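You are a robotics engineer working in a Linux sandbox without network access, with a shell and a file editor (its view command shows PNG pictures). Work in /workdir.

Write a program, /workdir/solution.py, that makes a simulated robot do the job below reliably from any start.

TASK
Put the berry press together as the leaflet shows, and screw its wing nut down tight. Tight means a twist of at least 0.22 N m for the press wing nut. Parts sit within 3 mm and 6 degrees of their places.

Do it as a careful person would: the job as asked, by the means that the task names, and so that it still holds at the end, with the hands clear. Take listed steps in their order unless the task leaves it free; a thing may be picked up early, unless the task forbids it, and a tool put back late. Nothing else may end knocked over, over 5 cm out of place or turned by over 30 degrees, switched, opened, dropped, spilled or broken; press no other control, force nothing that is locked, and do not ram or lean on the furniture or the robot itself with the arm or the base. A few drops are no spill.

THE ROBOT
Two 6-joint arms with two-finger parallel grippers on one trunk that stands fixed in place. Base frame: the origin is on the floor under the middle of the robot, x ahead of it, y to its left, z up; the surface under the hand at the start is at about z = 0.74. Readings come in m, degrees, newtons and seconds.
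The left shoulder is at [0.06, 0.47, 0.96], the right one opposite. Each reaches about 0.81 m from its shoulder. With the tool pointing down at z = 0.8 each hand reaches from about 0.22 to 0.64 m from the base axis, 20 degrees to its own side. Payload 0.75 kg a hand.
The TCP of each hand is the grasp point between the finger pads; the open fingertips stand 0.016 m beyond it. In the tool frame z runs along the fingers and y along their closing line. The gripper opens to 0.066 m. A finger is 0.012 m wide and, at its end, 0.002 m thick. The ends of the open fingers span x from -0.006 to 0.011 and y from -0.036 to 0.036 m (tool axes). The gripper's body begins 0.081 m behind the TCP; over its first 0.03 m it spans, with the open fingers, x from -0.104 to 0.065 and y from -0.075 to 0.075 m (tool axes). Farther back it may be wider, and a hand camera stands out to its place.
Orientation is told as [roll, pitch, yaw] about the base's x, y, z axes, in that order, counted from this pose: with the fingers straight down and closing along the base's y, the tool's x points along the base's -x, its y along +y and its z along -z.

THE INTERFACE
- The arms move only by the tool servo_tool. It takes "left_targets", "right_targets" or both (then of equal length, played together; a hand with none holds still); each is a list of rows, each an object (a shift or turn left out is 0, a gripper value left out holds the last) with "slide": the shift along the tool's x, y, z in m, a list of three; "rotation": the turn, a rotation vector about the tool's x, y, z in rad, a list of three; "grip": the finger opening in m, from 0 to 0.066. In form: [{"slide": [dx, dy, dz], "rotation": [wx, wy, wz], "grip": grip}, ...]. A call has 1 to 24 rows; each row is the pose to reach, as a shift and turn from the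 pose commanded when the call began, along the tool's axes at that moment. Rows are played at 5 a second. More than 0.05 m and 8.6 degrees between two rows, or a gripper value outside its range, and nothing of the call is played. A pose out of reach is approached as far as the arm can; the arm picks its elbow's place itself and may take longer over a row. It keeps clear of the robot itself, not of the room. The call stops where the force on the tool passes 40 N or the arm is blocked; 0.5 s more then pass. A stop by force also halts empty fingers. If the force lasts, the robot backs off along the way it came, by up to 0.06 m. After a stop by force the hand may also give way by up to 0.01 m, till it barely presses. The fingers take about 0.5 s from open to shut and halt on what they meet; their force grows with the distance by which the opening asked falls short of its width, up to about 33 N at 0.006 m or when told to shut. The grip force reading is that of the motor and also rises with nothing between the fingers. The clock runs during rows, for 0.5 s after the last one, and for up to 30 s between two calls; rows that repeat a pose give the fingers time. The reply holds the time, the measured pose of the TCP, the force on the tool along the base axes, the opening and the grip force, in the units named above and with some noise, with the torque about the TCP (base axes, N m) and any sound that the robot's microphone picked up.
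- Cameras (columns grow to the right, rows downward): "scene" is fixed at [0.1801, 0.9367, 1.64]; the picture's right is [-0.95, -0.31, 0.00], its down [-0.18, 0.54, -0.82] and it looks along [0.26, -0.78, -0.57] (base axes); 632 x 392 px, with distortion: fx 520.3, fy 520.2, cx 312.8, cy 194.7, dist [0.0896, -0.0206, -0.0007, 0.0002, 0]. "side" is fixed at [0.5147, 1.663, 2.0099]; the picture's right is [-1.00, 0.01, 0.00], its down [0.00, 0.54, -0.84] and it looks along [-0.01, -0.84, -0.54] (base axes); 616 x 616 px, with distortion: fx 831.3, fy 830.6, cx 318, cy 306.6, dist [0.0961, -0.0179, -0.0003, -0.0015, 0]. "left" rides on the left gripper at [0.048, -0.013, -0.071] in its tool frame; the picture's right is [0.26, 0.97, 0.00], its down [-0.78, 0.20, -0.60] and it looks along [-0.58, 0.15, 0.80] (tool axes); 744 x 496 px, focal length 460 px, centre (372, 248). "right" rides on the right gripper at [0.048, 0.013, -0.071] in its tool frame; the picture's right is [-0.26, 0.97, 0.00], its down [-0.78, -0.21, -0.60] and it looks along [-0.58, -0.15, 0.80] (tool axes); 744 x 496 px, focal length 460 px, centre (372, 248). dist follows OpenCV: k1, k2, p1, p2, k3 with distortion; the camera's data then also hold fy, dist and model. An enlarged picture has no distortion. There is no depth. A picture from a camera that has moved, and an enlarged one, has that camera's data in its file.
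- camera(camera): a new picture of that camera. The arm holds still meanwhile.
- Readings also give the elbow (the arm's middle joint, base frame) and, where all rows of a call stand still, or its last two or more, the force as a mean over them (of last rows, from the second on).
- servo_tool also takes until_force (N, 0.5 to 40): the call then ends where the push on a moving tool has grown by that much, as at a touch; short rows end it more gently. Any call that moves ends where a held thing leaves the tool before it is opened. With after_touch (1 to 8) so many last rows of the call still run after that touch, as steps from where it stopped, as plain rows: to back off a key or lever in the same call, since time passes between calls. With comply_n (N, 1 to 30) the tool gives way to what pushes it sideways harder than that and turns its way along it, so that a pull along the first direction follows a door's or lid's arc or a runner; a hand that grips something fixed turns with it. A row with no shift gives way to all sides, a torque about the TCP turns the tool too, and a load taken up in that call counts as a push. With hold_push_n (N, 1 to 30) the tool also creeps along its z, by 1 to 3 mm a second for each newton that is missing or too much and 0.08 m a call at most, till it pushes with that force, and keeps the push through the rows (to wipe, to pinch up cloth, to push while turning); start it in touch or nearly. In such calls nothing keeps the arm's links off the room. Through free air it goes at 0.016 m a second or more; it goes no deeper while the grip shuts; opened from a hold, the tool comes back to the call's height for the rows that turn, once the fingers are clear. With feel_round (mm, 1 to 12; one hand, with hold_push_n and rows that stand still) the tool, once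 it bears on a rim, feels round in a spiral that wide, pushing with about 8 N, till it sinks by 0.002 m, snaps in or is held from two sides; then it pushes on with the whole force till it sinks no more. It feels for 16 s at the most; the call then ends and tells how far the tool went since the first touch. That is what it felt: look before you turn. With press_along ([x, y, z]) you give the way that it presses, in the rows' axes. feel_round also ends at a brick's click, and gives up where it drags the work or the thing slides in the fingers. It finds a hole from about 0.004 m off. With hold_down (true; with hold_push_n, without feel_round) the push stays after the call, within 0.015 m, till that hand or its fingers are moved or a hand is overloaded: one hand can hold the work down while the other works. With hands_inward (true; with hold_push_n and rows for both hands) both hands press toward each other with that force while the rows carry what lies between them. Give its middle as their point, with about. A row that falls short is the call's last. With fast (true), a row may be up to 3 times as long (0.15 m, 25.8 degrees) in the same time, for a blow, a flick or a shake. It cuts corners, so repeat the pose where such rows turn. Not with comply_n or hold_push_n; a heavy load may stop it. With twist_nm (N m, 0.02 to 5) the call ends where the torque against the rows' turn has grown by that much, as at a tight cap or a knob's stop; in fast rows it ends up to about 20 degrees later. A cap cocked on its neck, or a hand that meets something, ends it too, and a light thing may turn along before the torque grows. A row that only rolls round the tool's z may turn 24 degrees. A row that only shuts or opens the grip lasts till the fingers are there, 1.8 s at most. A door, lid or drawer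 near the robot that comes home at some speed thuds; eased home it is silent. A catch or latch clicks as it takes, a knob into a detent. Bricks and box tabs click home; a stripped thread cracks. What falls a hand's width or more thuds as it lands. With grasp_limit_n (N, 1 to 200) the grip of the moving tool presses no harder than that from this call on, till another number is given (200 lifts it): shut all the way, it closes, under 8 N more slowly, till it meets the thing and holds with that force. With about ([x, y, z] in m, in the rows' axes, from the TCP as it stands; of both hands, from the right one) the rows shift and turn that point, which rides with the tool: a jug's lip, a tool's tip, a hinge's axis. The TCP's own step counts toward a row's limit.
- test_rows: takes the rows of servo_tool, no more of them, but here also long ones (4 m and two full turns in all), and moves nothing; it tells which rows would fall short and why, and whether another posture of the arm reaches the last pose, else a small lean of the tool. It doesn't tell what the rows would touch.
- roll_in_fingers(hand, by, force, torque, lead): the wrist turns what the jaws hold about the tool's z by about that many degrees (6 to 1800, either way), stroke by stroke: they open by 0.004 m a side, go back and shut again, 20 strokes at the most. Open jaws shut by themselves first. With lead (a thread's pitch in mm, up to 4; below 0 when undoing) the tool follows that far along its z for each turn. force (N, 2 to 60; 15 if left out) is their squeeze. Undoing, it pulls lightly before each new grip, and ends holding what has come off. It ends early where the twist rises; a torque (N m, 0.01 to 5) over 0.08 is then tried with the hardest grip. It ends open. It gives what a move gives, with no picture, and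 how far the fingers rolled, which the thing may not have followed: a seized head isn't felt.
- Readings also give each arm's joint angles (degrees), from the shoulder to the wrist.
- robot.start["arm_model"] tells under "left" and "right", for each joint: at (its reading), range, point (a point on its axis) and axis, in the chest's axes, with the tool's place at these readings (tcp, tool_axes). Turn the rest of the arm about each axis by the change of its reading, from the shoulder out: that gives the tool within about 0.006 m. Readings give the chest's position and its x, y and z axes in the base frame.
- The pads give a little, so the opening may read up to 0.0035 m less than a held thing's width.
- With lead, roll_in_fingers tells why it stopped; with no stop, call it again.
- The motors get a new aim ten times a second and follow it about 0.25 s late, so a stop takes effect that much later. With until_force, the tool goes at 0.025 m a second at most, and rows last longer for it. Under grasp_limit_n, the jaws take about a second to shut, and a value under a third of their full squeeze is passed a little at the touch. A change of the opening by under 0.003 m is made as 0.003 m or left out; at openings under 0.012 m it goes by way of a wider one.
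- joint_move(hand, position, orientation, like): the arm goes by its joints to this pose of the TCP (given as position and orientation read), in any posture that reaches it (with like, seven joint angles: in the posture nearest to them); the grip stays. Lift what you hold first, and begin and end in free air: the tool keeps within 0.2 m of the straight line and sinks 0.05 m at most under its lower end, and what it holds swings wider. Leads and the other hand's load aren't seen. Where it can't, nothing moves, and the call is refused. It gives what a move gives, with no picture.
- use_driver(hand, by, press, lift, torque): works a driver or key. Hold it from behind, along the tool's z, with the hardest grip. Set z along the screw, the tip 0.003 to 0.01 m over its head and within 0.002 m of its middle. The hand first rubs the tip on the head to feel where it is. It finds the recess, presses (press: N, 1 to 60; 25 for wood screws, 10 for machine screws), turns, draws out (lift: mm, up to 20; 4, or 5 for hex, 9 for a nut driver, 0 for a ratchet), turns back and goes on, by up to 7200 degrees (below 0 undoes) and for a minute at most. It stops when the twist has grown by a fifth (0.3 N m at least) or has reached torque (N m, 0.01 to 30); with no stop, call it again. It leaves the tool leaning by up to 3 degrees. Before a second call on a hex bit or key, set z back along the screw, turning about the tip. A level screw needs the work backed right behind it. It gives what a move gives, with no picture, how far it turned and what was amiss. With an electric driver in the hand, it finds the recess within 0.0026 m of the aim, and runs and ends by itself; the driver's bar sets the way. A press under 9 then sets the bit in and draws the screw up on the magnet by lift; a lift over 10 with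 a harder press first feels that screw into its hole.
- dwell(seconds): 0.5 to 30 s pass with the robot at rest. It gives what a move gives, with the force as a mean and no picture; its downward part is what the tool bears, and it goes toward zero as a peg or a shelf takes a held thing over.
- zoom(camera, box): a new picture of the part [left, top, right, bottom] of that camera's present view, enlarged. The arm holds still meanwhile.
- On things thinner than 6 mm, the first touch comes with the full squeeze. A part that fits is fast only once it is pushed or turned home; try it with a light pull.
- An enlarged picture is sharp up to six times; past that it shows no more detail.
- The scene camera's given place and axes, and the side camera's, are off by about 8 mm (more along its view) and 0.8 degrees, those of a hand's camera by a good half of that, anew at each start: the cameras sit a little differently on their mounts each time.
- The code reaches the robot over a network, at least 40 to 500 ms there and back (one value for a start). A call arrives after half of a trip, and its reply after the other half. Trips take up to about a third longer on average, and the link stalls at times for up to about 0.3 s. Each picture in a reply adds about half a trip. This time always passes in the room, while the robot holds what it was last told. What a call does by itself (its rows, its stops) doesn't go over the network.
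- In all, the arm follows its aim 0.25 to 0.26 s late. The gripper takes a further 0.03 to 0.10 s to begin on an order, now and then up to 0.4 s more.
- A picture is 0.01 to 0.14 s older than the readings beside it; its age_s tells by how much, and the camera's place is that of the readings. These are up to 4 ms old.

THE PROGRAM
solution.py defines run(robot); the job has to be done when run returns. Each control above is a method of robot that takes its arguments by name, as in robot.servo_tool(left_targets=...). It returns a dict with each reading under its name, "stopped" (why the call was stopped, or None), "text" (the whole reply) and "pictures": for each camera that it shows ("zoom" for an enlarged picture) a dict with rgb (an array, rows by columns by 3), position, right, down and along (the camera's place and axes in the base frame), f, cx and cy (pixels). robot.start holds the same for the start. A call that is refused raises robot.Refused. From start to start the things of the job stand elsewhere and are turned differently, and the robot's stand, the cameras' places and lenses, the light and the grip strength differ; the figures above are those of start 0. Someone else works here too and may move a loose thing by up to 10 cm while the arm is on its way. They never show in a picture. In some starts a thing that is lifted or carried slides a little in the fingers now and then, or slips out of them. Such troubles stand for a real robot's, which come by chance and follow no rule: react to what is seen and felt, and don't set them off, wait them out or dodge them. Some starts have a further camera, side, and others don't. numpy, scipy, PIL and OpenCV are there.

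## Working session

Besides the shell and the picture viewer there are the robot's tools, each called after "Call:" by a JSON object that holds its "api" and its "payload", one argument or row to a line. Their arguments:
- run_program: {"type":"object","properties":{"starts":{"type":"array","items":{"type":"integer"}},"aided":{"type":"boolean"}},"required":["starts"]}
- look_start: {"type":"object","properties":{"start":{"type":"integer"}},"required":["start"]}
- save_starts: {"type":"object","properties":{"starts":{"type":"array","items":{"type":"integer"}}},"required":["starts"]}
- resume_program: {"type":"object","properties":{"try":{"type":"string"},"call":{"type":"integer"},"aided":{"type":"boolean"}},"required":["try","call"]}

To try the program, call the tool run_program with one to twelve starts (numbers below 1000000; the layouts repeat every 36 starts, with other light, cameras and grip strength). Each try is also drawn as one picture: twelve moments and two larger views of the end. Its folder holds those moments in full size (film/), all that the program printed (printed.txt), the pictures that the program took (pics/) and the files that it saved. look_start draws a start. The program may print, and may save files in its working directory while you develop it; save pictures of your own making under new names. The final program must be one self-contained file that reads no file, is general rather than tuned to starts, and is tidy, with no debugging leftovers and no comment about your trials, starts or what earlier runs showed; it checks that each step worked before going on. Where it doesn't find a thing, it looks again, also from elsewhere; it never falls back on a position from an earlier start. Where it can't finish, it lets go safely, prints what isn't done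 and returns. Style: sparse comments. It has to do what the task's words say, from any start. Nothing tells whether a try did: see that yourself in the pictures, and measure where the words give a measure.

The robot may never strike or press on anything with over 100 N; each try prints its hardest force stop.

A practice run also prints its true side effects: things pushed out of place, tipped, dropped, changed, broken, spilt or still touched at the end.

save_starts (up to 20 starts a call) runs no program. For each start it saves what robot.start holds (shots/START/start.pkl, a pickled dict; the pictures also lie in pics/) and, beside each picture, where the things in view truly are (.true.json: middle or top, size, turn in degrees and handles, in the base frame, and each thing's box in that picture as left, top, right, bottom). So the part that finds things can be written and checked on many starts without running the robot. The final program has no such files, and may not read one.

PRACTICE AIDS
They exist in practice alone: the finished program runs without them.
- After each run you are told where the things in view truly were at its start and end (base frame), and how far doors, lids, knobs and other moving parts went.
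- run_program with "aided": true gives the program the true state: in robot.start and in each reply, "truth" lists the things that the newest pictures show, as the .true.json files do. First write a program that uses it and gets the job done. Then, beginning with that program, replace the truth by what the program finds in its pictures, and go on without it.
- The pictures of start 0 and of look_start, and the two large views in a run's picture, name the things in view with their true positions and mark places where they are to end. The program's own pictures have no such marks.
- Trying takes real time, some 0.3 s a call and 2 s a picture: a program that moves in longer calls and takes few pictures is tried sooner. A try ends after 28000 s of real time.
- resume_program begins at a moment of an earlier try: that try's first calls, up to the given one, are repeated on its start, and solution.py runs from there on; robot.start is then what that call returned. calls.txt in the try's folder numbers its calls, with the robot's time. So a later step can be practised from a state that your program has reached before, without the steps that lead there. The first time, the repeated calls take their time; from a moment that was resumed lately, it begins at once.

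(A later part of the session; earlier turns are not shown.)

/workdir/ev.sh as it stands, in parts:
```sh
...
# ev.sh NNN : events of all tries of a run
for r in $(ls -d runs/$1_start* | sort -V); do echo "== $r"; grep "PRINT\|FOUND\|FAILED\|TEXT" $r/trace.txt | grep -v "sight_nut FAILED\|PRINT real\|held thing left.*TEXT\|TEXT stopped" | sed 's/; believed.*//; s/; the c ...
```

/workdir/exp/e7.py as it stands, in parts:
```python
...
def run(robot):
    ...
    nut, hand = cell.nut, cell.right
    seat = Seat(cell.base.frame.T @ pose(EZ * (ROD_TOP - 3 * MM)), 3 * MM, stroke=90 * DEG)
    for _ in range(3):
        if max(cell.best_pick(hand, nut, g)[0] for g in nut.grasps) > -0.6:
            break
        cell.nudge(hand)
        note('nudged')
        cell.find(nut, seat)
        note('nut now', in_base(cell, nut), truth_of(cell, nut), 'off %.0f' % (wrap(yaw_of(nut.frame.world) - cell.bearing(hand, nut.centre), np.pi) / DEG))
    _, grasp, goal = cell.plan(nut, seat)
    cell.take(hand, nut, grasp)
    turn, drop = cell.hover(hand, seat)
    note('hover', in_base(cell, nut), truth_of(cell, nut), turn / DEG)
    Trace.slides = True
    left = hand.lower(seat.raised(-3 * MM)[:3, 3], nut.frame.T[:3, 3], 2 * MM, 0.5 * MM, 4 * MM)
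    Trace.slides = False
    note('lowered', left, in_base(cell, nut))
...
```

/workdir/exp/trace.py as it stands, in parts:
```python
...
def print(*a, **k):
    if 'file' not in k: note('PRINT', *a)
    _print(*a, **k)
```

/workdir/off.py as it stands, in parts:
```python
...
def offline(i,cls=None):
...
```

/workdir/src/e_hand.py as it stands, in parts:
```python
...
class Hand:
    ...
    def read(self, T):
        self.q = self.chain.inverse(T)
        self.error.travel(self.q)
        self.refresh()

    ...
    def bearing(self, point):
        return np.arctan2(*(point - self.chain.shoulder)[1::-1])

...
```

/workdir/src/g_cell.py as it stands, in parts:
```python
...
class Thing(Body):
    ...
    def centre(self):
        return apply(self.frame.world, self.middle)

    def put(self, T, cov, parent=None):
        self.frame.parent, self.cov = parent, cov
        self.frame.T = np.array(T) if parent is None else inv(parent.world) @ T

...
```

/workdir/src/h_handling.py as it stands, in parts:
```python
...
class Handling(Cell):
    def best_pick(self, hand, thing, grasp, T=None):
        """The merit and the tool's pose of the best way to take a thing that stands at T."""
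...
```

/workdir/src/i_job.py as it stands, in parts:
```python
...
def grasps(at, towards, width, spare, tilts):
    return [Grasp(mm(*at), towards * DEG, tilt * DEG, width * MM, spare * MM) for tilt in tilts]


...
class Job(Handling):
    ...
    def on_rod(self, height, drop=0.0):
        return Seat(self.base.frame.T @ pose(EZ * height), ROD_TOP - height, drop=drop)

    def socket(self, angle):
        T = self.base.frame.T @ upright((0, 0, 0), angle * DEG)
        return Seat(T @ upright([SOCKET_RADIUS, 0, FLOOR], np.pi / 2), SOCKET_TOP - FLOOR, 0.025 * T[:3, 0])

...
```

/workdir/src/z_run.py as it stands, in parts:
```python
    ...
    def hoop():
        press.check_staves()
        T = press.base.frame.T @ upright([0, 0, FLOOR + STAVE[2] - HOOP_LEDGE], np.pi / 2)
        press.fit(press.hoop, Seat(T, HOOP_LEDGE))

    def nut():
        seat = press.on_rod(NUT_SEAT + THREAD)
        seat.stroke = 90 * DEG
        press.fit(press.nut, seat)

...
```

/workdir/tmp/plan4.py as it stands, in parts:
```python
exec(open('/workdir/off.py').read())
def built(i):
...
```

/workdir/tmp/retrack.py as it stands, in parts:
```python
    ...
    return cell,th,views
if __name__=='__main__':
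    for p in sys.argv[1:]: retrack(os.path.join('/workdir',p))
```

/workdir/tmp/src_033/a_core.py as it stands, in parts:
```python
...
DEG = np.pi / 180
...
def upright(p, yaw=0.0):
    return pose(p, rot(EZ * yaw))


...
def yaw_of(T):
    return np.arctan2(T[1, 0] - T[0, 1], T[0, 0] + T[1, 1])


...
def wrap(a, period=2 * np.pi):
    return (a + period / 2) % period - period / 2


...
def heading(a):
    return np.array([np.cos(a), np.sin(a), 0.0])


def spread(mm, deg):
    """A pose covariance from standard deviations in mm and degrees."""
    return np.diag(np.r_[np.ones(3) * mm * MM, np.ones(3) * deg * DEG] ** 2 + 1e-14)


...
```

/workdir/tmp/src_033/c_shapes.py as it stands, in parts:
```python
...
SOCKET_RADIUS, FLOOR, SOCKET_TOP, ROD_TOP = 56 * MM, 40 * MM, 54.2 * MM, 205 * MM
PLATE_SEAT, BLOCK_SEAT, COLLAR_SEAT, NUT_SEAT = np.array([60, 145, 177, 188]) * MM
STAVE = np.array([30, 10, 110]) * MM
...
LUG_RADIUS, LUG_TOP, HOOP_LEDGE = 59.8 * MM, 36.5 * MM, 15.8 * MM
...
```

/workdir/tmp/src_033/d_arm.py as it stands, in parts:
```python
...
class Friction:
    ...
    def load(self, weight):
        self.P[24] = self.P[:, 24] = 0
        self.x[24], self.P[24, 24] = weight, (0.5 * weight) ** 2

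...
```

Call:
{"api": "run_program", "payload": {
  "starts": [29,30,31,32,33,34,35],
  "aided": true
}}

```text
start 29: the program ran to its end; ended at 1069 s after 450 calls; force stops 0; side effects: none; picture: runs/035_start29/film.png
truly, at the start (base frame, m): press stave middle [0.502, 0.284, 0.803], turned -90.0 degrees; press stave middle [0.502, 0.22, 0.803], turned -90.0 degrees; press stave middle [0.502, 0.156, 0.803], turned -90.0 degrees; press stave middle [0.55, 0.284, 0.803], turned -90.0 degrees; press stave middle [0.55, 0.22, 0.803], turned -90.0 degrees; press stave middle [0.55, 0.156, 0.803], turned -90.0 degrees; press stave middle [0.598, 0.284, 0.803], turned -90.0 degrees; press stave middle [0.598, 0.22, 0.803], turned -90.0 degrees; press stave middle [0.598, 0.156, 0.803], turned -90.0 degrees; drain grid middle [0.643, -0.257, 0.75], turned -76.0 degrees; basket hoop middle [0.432, -0.245, 0.758], turned -109.0 degrees; pressing plate middle [0.452, -0.463, 0.783], turned -121.0 degrees; pressing block middle [0.58, -0.397, 0.756], turned -97.0 degrees; thrust collar middle [0.639, -0.468, 0.745], turned -58.0 degrees; press wing nut middle [0.692, -0.391, 0.758], turned -98.0 degrees
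truly, at the end (base frame, m): press stave middle [0.502, 0.284, 0.803], turned -90.0 degrees; press stave middle [0.502, 0.22, 0.803], turned -90.0 degrees; press stave middle [0.502, 0.156, 0.803], turned -90.0 degrees; press stave middle [0.55, 0.284, 0.803], turned -90.0 degrees; press stave middle [0.55, 0.22, 0.803], turned -90.0 degrees; press stave middle [0.55, 0.156, 0.803], turned -90.0 degrees; press stave middle [0.598, 0.284, 0.803], turned -90.0 degrees; press stave middle [0.598, 0.22, 0.803], turned -90.0 degrees; press stave middle [0.598, 0.156, 0.803], turned -90.0 degrees; drain grid middle [0.53, -0.051, 0.79], turned -133.0 degrees; basket hoop middle [0.428, -0.243, 0.758], turned -110.0 degrees; pressing plate middle [0.53, -0.05, 0.842], turned -142.0 degrees; pressing block middle [0.529, -0.05, 0.901], turned -101.0 degrees; thrust collar middle [0.53, -0.05, 0.922], turned -29.0 degrees; press wing nut middle [0.53, -0.05, 0.955], turned 171.0 degrees
the drain grid is not where it was
forced drop
forced drop
out of the right arm's reach
forced drop
DONE xyz [ -0.    0.  197.7] yaw -9.0 tilt 0.2 TRUE [  0.   0. 215.] yaw 171.0 tilt 0; believed [  0.    0.1 215.1]
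real 884 s, robot 1069 s, calls 450

start 30: the program ran to its end; ended at 1161 s after 502 calls; force stops 0; side effects: none; picture: runs/035_start30/film.png
truly, at the start (base frame, m): press stave middle [0.502, 0.284, 0.803], turned -90.0 degrees; press stave middle [0.502, 0.22, 0.803], turned -90.0 degrees; press stave middle [0.502, 0.156, 0.803], turned -90.0 degrees; press stave middle [0.55, 0.284, 0.803], turned -90.0 degrees; press stave middle [0.55, 0.22, 0.803], turned -90.0 degrees; press stave middle [0.55, 0.156, 0.803], turned -90.0 degrees; press stave middle [0.598, 0.284, 0.803], turned -90.0 degrees; press stave middle [0.598, 0.22, 0.803], turned -90.0 degrees; press stave middle [0.598, 0.156, 0.803], turned -90.0 degrees; drain grid middle [0.586, -0.246, 0.75], turned -64.0 degrees; basket hoop middle [0.409, -0.234, 0.758], turned -111.0 degrees; pressing plate middle [0.408, -0.442, 0.783], turned -123.0 degrees; pressing block middle [0.71, -0.312, 0.756], turned -105.0 degrees; thrust collar middle [0.578, -0.462, 0.745], turned -102.0 degrees; press wing nut middle [0.719, -0.411, 0.758], turned -111.0 degrees
truly, at the end (base frame, m): press stave middle [0.502, 0.284, 0.803], turned -90.0 degrees; press stave middle [0.502, 0.22, 0.803], turned -90.0 degrees; press stave middle [0.502, 0.156, 0.803], turned -90.0 degrees; press stave middle [0.55, 0.284, 0.803], turned -90.0 degrees; press stave middle [0.55, 0.22, 0.803], turned -90.0 degrees; press stave middle [0.55, 0.156, 0.803], turned -90.0 degrees; press stave middle [0.598, 0.284, 0.803], turned -90.0 degrees; press stave middle [0.598, 0.22, 0.803], turned -90.0 degrees; press stave middle [0.598, 0.156, 0.803], turned -90.0 degrees; drain grid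 middle [0.531, -0.049, 0.79], turned -98.0 degrees; basket hoop middle [0.408, -0.23, 0.758], turned -112.0 degrees; pressing plate middle [0.531, -0.049, 0.842], turned 37.0 degrees; pressing block middle [0.531, -0.05, 0.901], turned -62.0 degrees; thrust collar middle [0.531, -0.05, 0.922], turned -72.0 degrees; press wing nut middle [0.53, -0.05, 0.955], turned -179.0 degrees
forced drop
forced drop
forced drop
the wing nut is not where it was
forced drop
DONE xyz [ -0.1   0.  198. ] yaw 0.1 tilt 0.1 TRUE [  0.   0. 215.] yaw -179.0 tilt 0; believed [ -0.    0.  215.5]
real 929 s, robot 1160 s, calls 502

start 31: the program ran to its end; ended at 3952 s after 1042 calls; force stops 0; side effects: none; picture: runs/035_start31/film.png
truly, at the start (base frame, m): press stave middle [0.502, 0.284, 0.803], turned -90.0 degrees; press stave middle [0.502, 0.22, 0.803], turned -90.0 degrees; press stave middle [0.502, 0.156, 0.803], turned -90.0 degrees; press stave middle [0.55, 0.284, 0.803], turned -90.0 degrees; press stave middle [0.55, 0.22, 0.803], turned -90.0 degrees; press stave middle [0.55, 0.156, 0.803], turned -90.0 degrees; press stave middle [0.598, 0.284, 0.803], turned -90.0 degrees; press stave middle [0.598, 0.22, 0.803], turned -90.0 degrees; press stave middle [0.598, 0.156, 0.803], turned -90.0 degrees; drain grid middle [0.682, -0.25, 0.75], turned -66.0 degrees; basket hoop middle [0.419, -0.259, 0.758], turned -77.0 degrees; pressing plate middle [0.46, -0.421, 0.783], turned -74.0 degrees; pressing block middle [0.637, -0.364, 0.756], turned -110.0 degrees; thrust collar middle [0.723, -0.445, 0.745], turned -93.0 degrees; press wing nut middle [0.761, -0.361, 0.758], turned -109.0 degrees
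truly, at the end (base frame, m): press stave middle [0.502, 0.284, 0.803], turned -90.0 degrees; press stave middle [0.502, 0.22, 0.803], turned -90.0 degrees; press stave middle [0.502, 0.156, 0.803], turned -90.0 degrees; press stave middle [0.55, 0.284, 0.803], turned -90.0 degrees; press stave middle [0.55, 0.22, 0.803], turned -90.0 degrees; press stave middle [0.55, 0.156, 0.803], turned -90.0 degrees; press stave middle [0.598, 0.284, 0.803], turned -90.0 degrees; press stave middle [0.598, 0.22, 0.803], turned -90.0 degrees; press stave middle [0.598, 0.156, 0.803], turned -90.0 degrees; drain grid middle [0.53, -0.05, 0.79], turned -2.0 degrees; basket hoop middle [0.384, -0.228, 0.758], turned -68.0 degrees; pressing plate middle [0.531, -0.049, 0.842], turned -160.0 degrees; pressing block middle [0.53, -0.05, 0.901], turned -72.0 degrees; thrust collar middle [0.531, -0.05, 0.922], turned 6.0 degrees; press wing nut middle [0.616, -0.182, 0.751], turned 57.0 degrees
forced drop
forced drop
forced drop
the right arm was stopped: stopped in row 12 (right hand): the held thing left the tool; the commanded pose is now the measured one
forced drop
cannot find the wing nut
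cannot find the wing nut
cannot find the wing nut
cannot find the wing nut
cannot find the wing nut
cannot find the wing nut
cannot find the wing nut
cannot find the wing nut
cannot find the wing nut
Gave up, as cannot find the wing nut. Not done: starting the wing nut.
real 3037 s, robot 3952 s, calls 1042

start 32: the program ran to its end; ended at 1396 s after 530 calls; force stops 0; side effects: none; picture: runs/035_start32/film.png
truly, at the start (base frame, m): press stave middle [0.502, 0.284, 0.803], turned -90.0 degrees; press stave middle [0.502, 0.22, 0.803], turned -90.0 degrees; press stave middle [0.502, 0.156, 0.803], turned -90.0 degrees; press stave middle [0.55, 0.284, 0.803], turned -90.0 degrees; press stave middle [0.55, 0.22, 0.803], turned -90.0 degrees; press stave middle [0.55, 0.156, 0.803], turned -90.0 degrees; press stave middle [0.598, 0.284, 0.803], turned -90.0 degrees; press stave middle [0.598, 0.22, 0.803], turned -90.0 degrees; press stave middle [0.598, 0.156, 0.803], turned -90.0 degrees; drain grid middle [0.626, -0.26, 0.75], turned -85.0 degrees; basket hoop middle [0.439, -0.246, 0.758], turned -109.0 degrees; pressing plate middle [0.465, -0.434, 0.783], turned -74.0 degrees; pressing block middle [0.68, -0.381, 0.756], turned -81.0 degrees; thrust collar middle [0.577, -0.427, 0.745], turned -90.0 degrees; press wing nut middle [0.72, -0.268, 0.758], turned -90.0 degrees
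truly, at the end (base frame, m): press stave middle [0.502, 0.284, 0.803], turned -90.0 degrees; press stave middle [0.502, 0.22, 0.803], turned -90.0 degrees; press stave middle [0.502, 0.156, 0.803], turned -90.0 degrees; press stave middle [0.55, 0.284, 0.803], turned -90.0 degrees; press stave middle [0.55, 0.22, 0.803], turned -90.0 degrees; press stave middle [0.55, 0.156, 0.803], turned -90.0 degrees; press stave middle [0.598, 0.284, 0.803], turned -90.0 degrees; press stave middle [0.598, 0.22, 0.803], turned -90.0 degrees; press stave middle [0.598, 0.156, 0.803], turned -90.0 degrees; drain grid middle [0.531, -0.05, 0.79], turned -116.0 degrees; basket hoop middle [0.439, -0.246, 0.758], turned -109.0 degrees; pressing plate middle [0.531, -0.05, 0.842], turned -82.0 degrees; pressing block middle [0.531, -0.05, 0.901], turned -44.0 degrees; thrust collar middle [0.53, -0.05, 0.922], turned -76.0 degrees; press wing nut middle [0.53, -0.05, 0.955], turned 161.0 degrees
the drain grid is not where it was
forced drop
forced drop
forced drop
forced drop
forced drop
DONE xyz [ -0.  -0. 198.] yaw -19.4 tilt 0.3 TRUE [  0.   0. 215.] yaw 161.0 tilt 0; believed [  0.    0.  215.4]
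real 1059 s, robot 1396 s, calls 530

start 33: the program ran to its end; ended at 1082 s after 510 calls; force stops 0; side effects: none; picture: runs/035_start33/film.png
truly, at the start (base frame, m): press stave middle [0.502, 0.284, 0.803], turned -90.0 degrees; press stave middle [0.502, 0.22, 0.803], turned -90.0 degrees; press stave middle [0.502, 0.156, 0.803], turned -90.0 degrees; press stave middle [0.55, 0.284, 0.803], turned -90.0 degrees; press stave middle [0.55, 0.22, 0.803], turned -90.0 degrees; press stave middle [0.55, 0.156, 0.803], turned -90.0 degrees; press stave middle [0.598, 0.284, 0.803], turned -90.0 degrees; press stave middle [0.598, 0.22, 0.803], turned -90.0 degrees; press stave middle [0.598, 0.156, 0.803], turned -90.0 degrees; drain grid middle [0.605, -0.248, 0.75], turned -111.0 degrees; basket hoop middle [0.413, -0.253, 0.758], turned -108.0 degrees; pressing plate middle [0.437, -0.434, 0.783], turned -83.0 degrees; pressing block middle [0.639, -0.394, 0.756], turned -76.0 degrees; thrust collar middle [0.566, -0.418, 0.745], turned -84.0 degrees; press wing nut middle [0.754, -0.313, 0.758], turned -69.0 degrees
truly, at the end (base frame, m): press stave middle [0.502, 0.284, 0.803], turned -90.0 degrees; press stave middle [0.502, 0.22, 0.803], turned -90.0 degrees; press stave middle [0.502, 0.156, 0.803], turned -90.0 degrees; press stave middle [0.55, 0.284, 0.803], turned -90.0 degrees; press stave middle [0.55, 0.22, 0.803], turned -90.0 degrees; press stave middle [0.55, 0.156, 0.803], turned -90.0 degrees; press stave middle [0.598, 0.284, 0.803], turned -90.0 degrees; press stave middle [0.598, 0.22, 0.803], turned -90.0 degrees; press stave middle [0.598, 0.156, 0.803], turned -90.0 degrees; drain grid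 middle [0.53, -0.05, 0.79], turned -172.0 degrees; basket hoop middle [0.412, -0.253, 0.758], turned -108.0 degrees; pressing plate middle [0.53, -0.049, 0.842], turned -88.0 degrees; pressing block middle [0.531, -0.05, 0.901], turned 14.0 degrees; thrust collar middle [0.531, -0.049, 0.922], turned -55.0 degrees; press wing nut middle [0.53, -0.05, 0.955], turned 11.0 degrees
forced drop
forced drop
forced drop
forced drop
DONE xyz [  0.   0. 198.] yaw 10.9 tilt 0.2 TRUE [  0.   0. 215.] yaw 11.0 tilt 0; believed [  0.    0.1 215.4]
real 919 s, robot 1082 s, calls 510

start 34: the program ran to its end; ended at 3178 s after 960 calls; force stops 0; side effects: none; picture: runs/035_start34/film.png
truly, at the start (base frame, m): press stave middle [0.502, 0.284, 0.803], turned -90.0 degrees; press stave middle [0.502, 0.22, 0.803], turned -90.0 degrees; press stave middle [0.502, 0.156, 0.803], turned -90.0 degrees; press stave middle [0.55, 0.284, 0.803], turned -90.0 degrees; press stave middle [0.55, 0.22, 0.803], turned -90.0 degrees; press stave middle [0.55, 0.156, 0.803], turned -90.0 degrees; press stave middle [0.598, 0.284, 0.803], turned -90.0 degrees; press stave middle [0.598, 0.22, 0.803], turned -90.0 degrees; press stave middle [0.598, 0.156, 0.803], turned -90.0 degrees; drain grid middle [0.599, -0.22, 0.75], turned -82.0 degrees; basket hoop middle [0.383, -0.221, 0.758], turned -114.0 degrees; pressing plate middle [0.426, -0.425, 0.783], turned -92.0 degrees; pressing block middle [0.624, -0.364, 0.756], turned -105.0 degrees; thrust collar middle [0.567, -0.438, 0.745], turned -129.0 degrees; press wing nut middle [0.718, -0.382, 0.758], turned -66.0 degrees
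truly, at the end (base frame, m): press stave middle [0.502, 0.284, 0.803], turned -90.0 degrees; press stave middle [0.502, 0.22, 0.803], turned -90.0 degrees; press stave middle [0.502, 0.156, 0.803], turned -90.0 degrees; press stave middle [0.55, 0.284, 0.803], turned -90.0 degrees; press stave middle [0.55, 0.22, 0.803], turned -90.0 degrees; press stave middle [0.55, 0.156, 0.803], turned -90.0 degrees; press stave middle [0.598, 0.284, 0.803], turned -90.0 degrees; press stave middle [0.598, 0.22, 0.803], turned -90.0 degrees; press stave middle [0.598, 0.156, 0.803], turned -90.0 degrees; drain grid middle [0.53, -0.051, 0.79], turned -14.0 degrees; basket hoop middle [0.383, -0.221, 0.758], turned -114.0 degrees; pressing plate middle [0.53, -0.05, 0.842], turned 43.0 degrees; pressing block middle [0.53, -0.05, 0.901], turned -91.0 degrees; thrust collar middle [0.53, -0.05, 0.922], turned -86.0 degrees; press wing nut middle [0.53, -0.215, 0.75], turned -116.0 degrees
forced drop
forced drop
forced drop
forced drop
forced drop
cannot find the wing nut
cannot find the wing nut
cannot find the wing nut
cannot find the wing nut
cannot find the wing nut
cannot find the wing nut
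cannot find the wing nut
cannot find the wing nut
cannot find the wing nut
Gave up, as cannot find the wing nut. Not done: starting the wing nut.
real 2701 s, robot 3178 s, calls 960

start 35: the program ran to its end; ended at 865 s after 412 calls; force stops 0; side effects: none; picture: runs/035_start35/film.png
truly, at the start (base frame, m): press stave middle [0.502, 0.284, 0.803], turned -90.0 degrees; press stave middle [0.502, 0.22, 0.803], turned -90.0 degrees; press stave middle [0.502, 0.156, 0.803], turned -90.0 degrees; press stave middle [0.55, 0.284, 0.803], turned -90.0 degrees; press stave middle [0.55, 0.22, 0.803], turned -90.0 degrees; press stave middle [0.55, 0.156, 0.803], turned -90.0 degrees; press stave middle [0.598, 0.284, 0.803], turned -90.0 degrees; press stave middle [0.598, 0.22, 0.803], turned -90.0 degrees; press stave middle [0.598, 0.156, 0.803], turned -90.0 degrees; drain grid middle [0.67, -0.268, 0.75], turned -87.0 degrees; basket hoop middle [0.428, -0.252, 0.758], turned -103.0 degrees; pressing plate middle [0.407, -0.419, 0.783], turned -60.0 degrees; pressing block middle [0.574, -0.265, 0.756], turned -87.0 degrees; thrust collar middle [0.763, -0.435, 0.745], turned -107.0 degrees; press wing nut middle [0.758, -0.247, 0.758], turned -106.0 degrees
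truly, at the end (base frame, m): press stave middle [0.502, 0.284, 0.803], turned -90.0 degrees; press stave middle [0.502, 0.22, 0.803], turned -90.0 degrees; press stave middle [0.502, 0.156, 0.803], turned -90.0 degrees; press stave middle [0.55, 0.284, 0.803], turned -90.0 degrees; press stave middle [0.55, 0.22, 0.803], turned -90.0 degrees; press stave middle [0.55, 0.156, 0.803], turned -90.0 degrees; press stave middle [0.598, 0.284, 0.803], turned -90.0 degrees; press stave middle [0.598, 0.22, 0.803], turned -90.0 degrees; press stave middle [0.598, 0.156, 0.803], turned -90.0 degrees; drain grid middle [0.53, -0.051, 0.79], turned -110.0 degrees; basket hoop middle [0.428, -0.252, 0.758], turned -103.0 degrees; pressing plate middle [0.53, -0.049, 0.842], turned 13.0 degrees; pressing block middle [0.53, -0.05, 0.901], turned 4.0 degrees; thrust collar middle [0.531, -0.05, 0.922], turned -89.0 degrees; press wing nut middle [0.758, -0.247, 0.758], turned -106.0 degrees
forced drop
forced drop
forced drop
the wing nut is out of reach
the wing nut is out of reach
the wing nut is out of reach
the wing nut is out of reach
the wing nut is out of reach
the wing nut is out of reach
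the wing nut is out of reach
the wing nut is out of reach
the wing nut is out of reach
the wing nut is out of reach
Gave up, as the wing nut is out of reach. Not done: starting the wing nut.
real 754 s, robot 865 s, calls 412
```

```bash
cd /workdir; for s in 29 30 31 32 33 34 35; do echo == $s; grep "PRINT\|TRACK" runs/035_start$s/trace.txt | grep -v "PRINT forced\|real \|cannot find\|is out of reach" | awk '!/False/ || c++<2' | sed 's/; believed.*//; s/; the commanded.*//; s/PRINT //; s/ views xyz//; s/yaw [-0-9.]* //g' | cut -c1-125; done
```

```text
== 29
[51 164s] the drain grid is not where it was
[70 226s] TRACK#27 drain grid True 4 [  51.6 -170.3    0.7] tilt 0.2 ERR -0.4 -1.3 0.7 tilt 0.2/0 8.7s
[82 266s] FORCED DROP drain grid foot [ 592. -206.   64.]
[104 329s] TRACK#35 drain grid True 4 [  61.4 -166.1    0.3] tilt 0.1 ERR 0.4 -1.1 0.3 tilt 0.1/0 2.3s
[172 471s] FORCED DROP pressing plate foot [ 536. -275.  120.]
[193 536s] TRACK#49 pressing plate True 4 [  25.3 -264.5    0.5] tilt 0.2 ERR 0.1 -1.4 0.0 tilt 0.2/0 6.9s
[213 591s] out of the right arm's reach
[282 700s] FORCED DROP pressing block foot [ 584. -385.   25.]
[303 766s] TRACK#65 pressing block True 4 [  44.8 -344.4    1.1] tilt 0.1 ERR -0.2 -1.4 1.1 tilt 0.1/0 2.3s
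[445 1044s] DONE xyz [ -0.    0.  197.7] tilt 0.2 TRUE [  0.   0. 215.] tilt 0
== 30
[120 287s] FORCED DROP pressing plate foot [ 460. -324.   81.]
[142 346s] TRACK#33 pressing plate True 4 [ -66.8 -268.2    9.6] tilt 13.8 ERR -0.2 -0.7 -1.1 tilt 13.8/14 6.2s
[214 477s] FORCED DROP pressing block foot [ 702. -256.   77.]
[240 556s] TRACK#47 pressing block True 4 [ 172.4 -199.8   -0.3] tilt 0.1 ERR 0.4 -0.8 -0.3 tilt 0.1/0 4.9s
[304 675s] FORCED DROP thrust collar foot [ 616. -369.   82.]
[330 749s] TRACK#61 thrust collar True 4 [  75.4 -290.4   -1.6] tilt 0.5 ERR -0.6 -0.4 -1.1 tilt 0.5/0 4.4s
[381 839s] the wing nut is not where it was
[403 911s] TRACK#75 wing nut True 4 [ 156.9 -405.    -1.4] tilt 0.2 ERR -1.1 -1.1 -2.0 tilt 0.2/0 6.9s
[429 984s] FORCED DROP wing nut foot [ 706. -444.   38.]
[453 1048s] TRACK#86 wing nut True 4 [ 164.9 -383.7   -1.6] tilt 0.4 ERR -1.0 -0.8 -2.1 tilt 0.4/0 7.2s
[496 1133s] DONE xyz [ -0.1   0.  198. ] tilt 0.1 TRUE [  0.   0. 215.] tilt 0
== 31
[60 194s] FORCED DROP drain grid foot [ 676. -262.   74.]
[84 266s] TRACK#27 drain grid True 4 [ 162.6 -204.8    0.7] tilt 0.1 ERR -0.4 -0.8 0.7 tilt 0.1/0 2.1s
[157 422s] FORCED DROP pressing plate foot [ 428. -346.  252.]
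[179 485s] TRACK#41 pressing plate True 4 [  42.8 -254.9    0. ] tilt 0.1 ERR -0.2 -0.9 -0.5 tilt 0.1/0 6.0s
[247 625s] FORCED DROP pressing block foot [ 620. -376.   24.]
[271 701s] TRACK#55 pressing block True 4 [ 107.1 -318.3   -0.3] tilt 0.1 ERR 0.1 -1.3 -0.3 tilt 0.1/0 1.9s
[283 734s] the right arm was stopped: stopped in row 12 (right hand): the held thing left the tool
[305 798s] TRACK#63 pressing block True 4 [  54.9 -145.6    0.7] tilt 0.2 ERR -0.1 -0.6 0.7 tilt 0.2/0 7.3s
[447 1112s] FORCED DROP wing nut foot [ 649. -172.  147.]
[471 1192s] TRACK#89 wing nut False 4 [  67.5 -140.2   40.7] tilt 13.8 ERR -14.4 -8.0 46.7 tilt 13.8/96 16.9s
[488 1277s] TRACK#95 wing nut False 5 [-148.9 -112.6    3.2] tilt 14.8 ERR -233.1 15.3 9.1 tilt 14.8/96 23.9s
== 32
[54 178s] the drain grid is not where it was
[73 241s] TRACK#27 drain grid True 4 [  66.5 -276.8    0.2] tilt 0.2 ERR -0.5 -0.8 0.2 tilt 0.2/0 6.4s
[85 281s] FORCED DROP drain grid foot [ 593. -184.  152.]
[109 349s] TRACK#35 drain grid True 4 [  74.  -159.6    1.2] tilt 0.4 ERR 0.0 -0.7 1.2 tilt 0.4/0 5.1s
[186 518s] FORCED DROP pressing plate foot [ 493. -413.   45.]
[208 582s] TRACK#49 pressing plate True 4 [ -46.8 -363.5    0.7] tilt 0.1 ERR -0.8 -0.5 0.2 tilt 0.1/0 6.0s
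[284 734s] FORCED DROP pressing block foot [ 661. -235.  111.]
[310 821s] TRACK#65 pressing block True 4 [ 115.9 -176.3    0.3] tilt 0.1 ERR -0.1 -1.3 0.3 tilt 0.1/0 6.9s
[365 946s] FORCED DROP thrust collar foot [ 538. -269.   60.]
[387 1018s] TRACK#79 thrust collar True 4 [  -9.8 -218.     9.7] tilt 31.8 ERR 0.1 -0.2 0.3 tilt 31.8/32 11.4s
[453 1180s] FORCED DROP wing nut foot [ 726. -247.   44.]
[480 1267s] TRACK#96 wing nut True 4 [ 186.9 -193.3   -0. ] tilt 0.2 ERR -0.0 -1.3 -0.6 tilt 0.2/0 7.0s
[524 1365s] DONE xyz [ -0.  -0. 198.] tilt 0.3 TRUE [  0.   0. 215.] tilt 0
== 33
[66 190s] FORCED DROP drain grid foot [ 562. -214.  132.]
[90 247s] TRACK#27 drain grid True 4 [  27.2 -162.     0.4] tilt 0.3 ERR 0.2 -0.1 0.4 tilt 0.3/0 5.9s
[170 400s] FORCED DROP pressing plate foot [ 514. -263.  123.]
[192 460s] TRACK#41 pressing plate True 4 [ -32.7 -201.5   13.5] tilt 18.0 ERR 0.3 -0.6 -0.1 tilt 18.0/18 6.1s
[263 579s] FORCED DROP pressing block foot [ 639. -399.   34.]
[289 649s] TRACK#55 pressing block True 4 [ 105.3 -342.1   -0.4] tilt 0.1 ERR -0.7 -0.1 -0.4 tilt 0.1/0 1.7s
[355 759s] FORCED DROP thrust collar foot [ 591. -236.  136.]
[380 826s] TRACK#69 thrust collar True 4 [ 129.  -209.5   -0.6] tilt 0.4 ERR 1.0 -0.6 -0.1 tilt 0.4/0 4.3s
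[504 1058s] DONE xyz [  0.   0. 198.] tilt 0.2 TRUE [  0.   0. 215.] tilt 0
== 34
[69 217s] FORCED DROP drain grid foot [ 612. -226.   54.]
[93 278s] TRACK#27 drain grid True 4 [  77.3 -188.4    0.1] tilt 0.2 ERR 0.3 -1.4 0.1 tilt 0.2/0 5.7s
[166 409s] FORCED DROP pressing plate foot [ 429. -409.   31.]
[188 464s] TRACK#41 pressing plate True 4 [-110.8 -361.4    1. ] tilt 0.1 ERR -0.7 -0.5 0.5 tilt 0.1/0 2.1s
[266 592s] FORCED DROP pressing block foot [ 585. -155.  163.]
[292 665s] TRACK#55 pressing block True 4 [  -4.8 -272.    24.1] tilt 89.8 ERR 0.3 0.0 -0.8 tilt 89.8/90 17.9s
[352 790s] FORCED DROP thrust collar foot [ 541. -314.   69.]
[374 851s] TRACK#69 thrust collar True 4 [ -38.6 -294.    -0.5] tilt 0.5 ERR -0.6 -1.1 0.0 tilt 0.5/0 4.0s
[446 993s] FORCED DROP wing nut foot [ 676. -248.   85.]
[472 1066s] TRACK#86 wing nut False 4 [ 248.5 -227.2    8.7] tilt 10.2 ERR 249.9 -59.4 15.8 tilt 10.2/116 16.7s
[482 1113s] TRACK#91 wing nut False 4 [ -13.5 -180.     3.5] tilt 14.3 ERR -13.3 -10.7 10.5 tilt 14.3/116 15.8s
== 35
[73 218s] FORCED DROP drain grid foot [ 625. -168.  164.]
[98 285s] TRACK#27 drain grid True 4 [  87.2 -127.8    7.4] tilt 10.7 ERR 0.2 0.3 -0.7 tilt 10.7/11 5.6s
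[226 486s] FORCED DROP pressing block foot [ 586. -202.   86.]
[252 560s] TRACK#47 pressing block True 4 [  13.1 -171.2    0.3] tilt 0.2 ERR 0.1 -0.1 0.3 tilt 0.2/0 5.6s
[312 665s] FORCED DROP thrust collar foot [ 760. -335.   54.]
[339 745s] TRACK#61 thrust collar True 4 [ 222.5 -301.3   -2.5] tilt 0.3 ERR 0.5 -0.3 -2.0 tilt 0.3/0 4.1s
```

```bash
cd /workdir && cat > tmp/q.py <<'EOF'
exec(open('/workdir/off.py').read())
def assembled(i):
    c=offline(i,Press)
    for s,a in zip(c.staves,range(20,360,40)): s.put(c.socket(a).T,spread(1,1)); s.placed=True
    for t,h in ((c.grid,FLOOR),(c.plate,PLATE_SEAT),(c.block,BLOCK_SEAT),(c.collar,COLLAR_SEAT)): t.put(c.on_rod(h).T,spread(1,1)); t.placed=True
    c.hoop.put(c.base.frame.T @ upright([0, 0, FLOOR + STAVE[2] - HOOP_LEDGE], np.pi / 2),spread(1,1))
    return c
if __name__=='__main__':
  for i in range(36):
    c=offline(i,Press); h=c.right
    print(i,' '.join('%s %.3f'%(t.name.split()[-1],np.hypot(*(t.centre-h.chain.shoulder)[:2])) for t in c.parts),'nut',np.round(c.nut.centre[:2],3),'off %.0f'%(wrap(yaw_of(c.nut.frame.T)-h.bearing(c.nut.centre),np.pi)/DEG))
EOF
python3 tmp/q.py | awk '{print $1, $3,$5,$7,$9,$11,$13,$15,$16,$17,$18,$19}' | sort -k7 -n | tail -14; python3 tmp/q.py | awk '{for(k=3;k<=13;k+=2) if($k>m[k]) m[k]=$k} END{print m[3],m[5],m[7],m[9],m[11],m[13]}'; grep -n "def leaning" -A6 src/a_core.py; grep -n "def palm_shape" -A16 src/c_shapes.py; grep -n "def nut_shape" -A18 src/c_shapes.py; grep -n "def room" -A10 src/d_arm.py
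```

```text
22 0.531 0.414 0.361 0.654 0.554 0.664 [ 0.716 -0.369] off -90
28 0.677 0.421 0.456 0.556 0.601 0.664 [ 0.72 -0.392] off 88
34 0.594 0.408 0.369 0.574 0.508 0.664 [ 0.718 -0.382] off -74
14 0.571 0.437 0.389 0.537 0.626 0.665 [ 0.709 -0.324] off 72
8 0.647 0.412 0.411 0.589 0.513 0.666 [ 0.72 -0.38] off 71
0 0.621 0.445 0.441 0.581 0.537 0.668 [ 0.724 -0.395] off 50
20 0.625 0.475 0.461 0.575 0.554 0.670 [ 0.721 -0.363] off -87
7 0.551 0.419 0.449 0.630 0.592 0.670 [ 0.697 -0.264] off 57
4 0.642 0.473 0.375 0.557 0.604 0.687 [ 0.743 -0.398] off 72
32 0.604 0.440 0.407 0.626 0.519 0.690 [ 0.72 -0.268] off 73
6 0.693 0.490 0.433 0.593 0.577 0.700 [ 0.756 -0.396] off 90
31 0.660 0.416 0.403 0.587 0.663 0.709 [ 0.761 -0.361] off 62
33 0.589 0.415 0.379 0.584 0.509 0.712 [ 0.754 -0.313] off -82
35 0.643 0.428 0.351 0.553 0.704 0.733 [ 0.758 -0.247] off 56
0.693 0.504 0.461 0.669 0.704 0.733
138:def palm_shape():
139-    s = Shape()
140-    for side in (-1, 1):
141-        s.wedge([mm(x * half, side * y, z) for y, half in ((0, 35), (76, 22)) for x in (-1, 1) for z in (-80, -104)])
142-    s.block(pose(mm(0, 0, -165)), mm(72, 72, 130))
143-    s.block(pose(mm(-55, 0, -125)), mm(44, 36, 36))
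144-    s.wedge([mm(x, y, z) for y in (-24, 24) for x, z in ((-105, -80), (-66, -99), (-124, -117), (-85, -137))])
145-    return s
146-
147-
148-def link_shape(length):
149-    s = Shape(halo=12 * MM)
150-    s.block(pose([0, 0, length / 2]), [0.09, 0.08, length + 0.06])
151-    return s
101:def nut_shape():
102-    s = Shape(1 * MM)
103-    for r, z in ((13.7, 0), (11.95, 18), (6.2, 18)):
104-        s.circle(r * MM, z * MM)
105-    for side in (1, -1):
106-        s.line(mm(0, 0, 0), mm(0, 0, 18), rounding=side * np.linspace(13.6, 12.05, 16) * MM, n=16)
107-    for k in range(3):
108-        s.tube(*mm(6.2, 13.1 - 0.58 * k, 6 * k, 6 * k + 6))
109-    wing = ((12.6, 4.95), (29.6, 14.3), (33.5, 25.8), (28.2, 34.9), (17.95, 32.55), (10.4, 18))
110-    for side in (1, -1):
111-        for y in (-2.65, 2.65):
112-            for (x0, z0), (x1, z1) in zip(wing, wing[1:]):
113-                s.line(mm(side * x0, y, z0), mm(side * x1, y, z1), weight=0.7)
114-        for corners in ((0, 1, 5, 4), (1, 2, 4, 3)):
115-            s.wedge([mm(side * wing[i][0], y, wing[i][1]) for y in (-2.45, 2.45) for i in corners])
116-    return s
117-
118-
119-def finger_shape(side):
92:    def room(self, q):
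93-        """How far the joints are from their nearest limit."""
94-        return np.minimum(q - self.limits[0], self.limits[1] - q).min(-1)
95-
96-
97-class ArmError:
98-    """A Kalman filter for how far the tool truly lies from where the motors read it.
99-
100-    State: joint offsets, their slopes, a tool offset, a shift, and a local remainder.
101-    """
102-
```

```bash
cd /workdir && cat > tmp/q2.py <<'EOF'
__name__='x'
exec(open('/workdir/tmp/q.py').read())
c=assembled(35); h=c.right; S=h.chain.shoulder
print(h.chain.limits/DEG, S)
for t in (c.grid,c.plate,c.block,c.collar,c.nut):
    was=t.frame.T.copy(); out=[]
    for gs in [t.grasps]+([grasps((-23,0,24),0,5.3,9,range(35,71,5))] if t is c.nut else []):
      for d in np.arange(.68,.80,.01):
        t.put(upright(np.r_[S[:2]+d*heading(10*DEG)[:2],.74],10*DEG),spread(1,1))
        m,k=max((c.best_pick(h,t,g)[0],k) for k,g in enumerate(gs))
        if m>-np.inf: out.append('%.2f:%.1f(%.0f)'%(d,m,gs[k].tilt/DEG))
      out.append('|')
    t.put(was,spread(1,1)); print(t.name,' '.join(out))
EOF
python3 tmp/q2.py; python3 - <<'EOF'
import pickle,numpy as np
for i in range(0,36,4):
    s=pickle.load(open(f'/workdir/shots/{i}/start.pkl','rb')); print(s['chest position'], s['arm_model']['right']['joints'][1]['point'] if 'joints' in s['arm_model']['right'] else list(s['arm_model']['right'])[:3])
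EOF
grep -n "TRACK#61\|plan\|grip" runs/035_start35/trace.txt | tail -8 | cut -c1-150
```

```text
[[-174.9919  -92.782    14.     -175.0478   10.     -174.9532]
 [ 175.0081   81.218   166.7835  174.9522  125.9753  175.0468]] [ 0.0599 -0.4699  0.9602]
drain grid 0.68:-0.3(55) 0.69:-0.4(55) 0.70:-0.5(55) 0.71:-0.6(45) 0.72:-0.7(48) 0.73:-0.9(52) 0.74:-1.3(60) |
pressing plate 0.68:-0.1(38) 0.69:-0.1(42) 0.70:-0.1(42) 0.71:-0.2(46) 0.72:-0.2(46) 0.73:-0.3(50) 0.74:-0.4(50) 0.75:-0.8(50) |
pressing block 0.68:-0.2(55) 0.69:-0.3(55) 0.70:-0.4(55) 0.71:-0.5(45) 0.72:-0.6(45) 0.73:-0.9(50) 0.74:-1.1(60) |
thrust collar 0.68:-0.5(55) 0.69:-0.5(55) 0.70:-0.6(55) 0.71:-0.8(55) 0.72:-0.9(50) 0.73:-1.1(55) |
wing nut 0.68:-0.5(35) 0.69:-0.5(40) 0.70:-0.6(40) 0.71:-0.8(45) 0.72:-0.9(45) | 0.68:-0.2(35) 0.69:-0.2(35) 0.70:-0.2(35) 0.71:-0.3(40) 0.72:-0.3(40) 0.73:-0.5(40) 0.74:-0.5(45) 0.75:-0.9(45) 0.76:-1.1(50) |
[0.0002, 0.0001, 0.9599] ['at', 'range', 'point']
[0.0, 0.0001, 0.9602] ['at', 'range', 'point']
[-0.0, -0.0, 0.9597] ['at', 'range', 'point']
[0.0001, 0.0001, 0.9601] ['at', 'range', 'point']
[0.0001, -0.0001, 0.9602] ['at', 'range', 'point']
[0.0, -0.0003, 0.9601] ['at', 'range', 'point']
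[0.0, -0.0, 0.9599] ['at', 'range', 'point']
[0.0003, 0.0001, 0.9599] ['at', 'range', 'point']
[-0.0001, 0.0001, 0.9599] ['at', 'range', 'point']
82:[295 636s] grip right 62 -> 62.4 0.1 q [40. 49. 54.  5. 46. -2.]
86:[299 639s] plan thrust collar right tilt 55 direct 0.5s
90:[310 660s] grip right 0 -> 37.0 33.1 q [ -4.  75.  48.  85.  19. -95.]
93:[316 670s] grip right 50 -> 50.2 0.1 q [  3.  67.  50.  63.  24. -69.]
98:[339 745s] TRACK#61 thrust collar True 4 views xyz [ 222.5 -301.3   -2.5] yaw -0.9 tilt 0.3 ERR 0.5 -0.3 -2.0 yaw 0.0 tilt 0.3/0 4.1s
100:[339 745s] plan thrust collar right tilt 55 direct 0.4s
104:[352 774s] grip right 0 -> 37.1 33.1 q [ 14.  76.  47. -73.  22.  91.]
108:[383 821s] grip right 50 -> 50.2 0.1 q [ 53.  50.  60. -56.  50.  85.]
```

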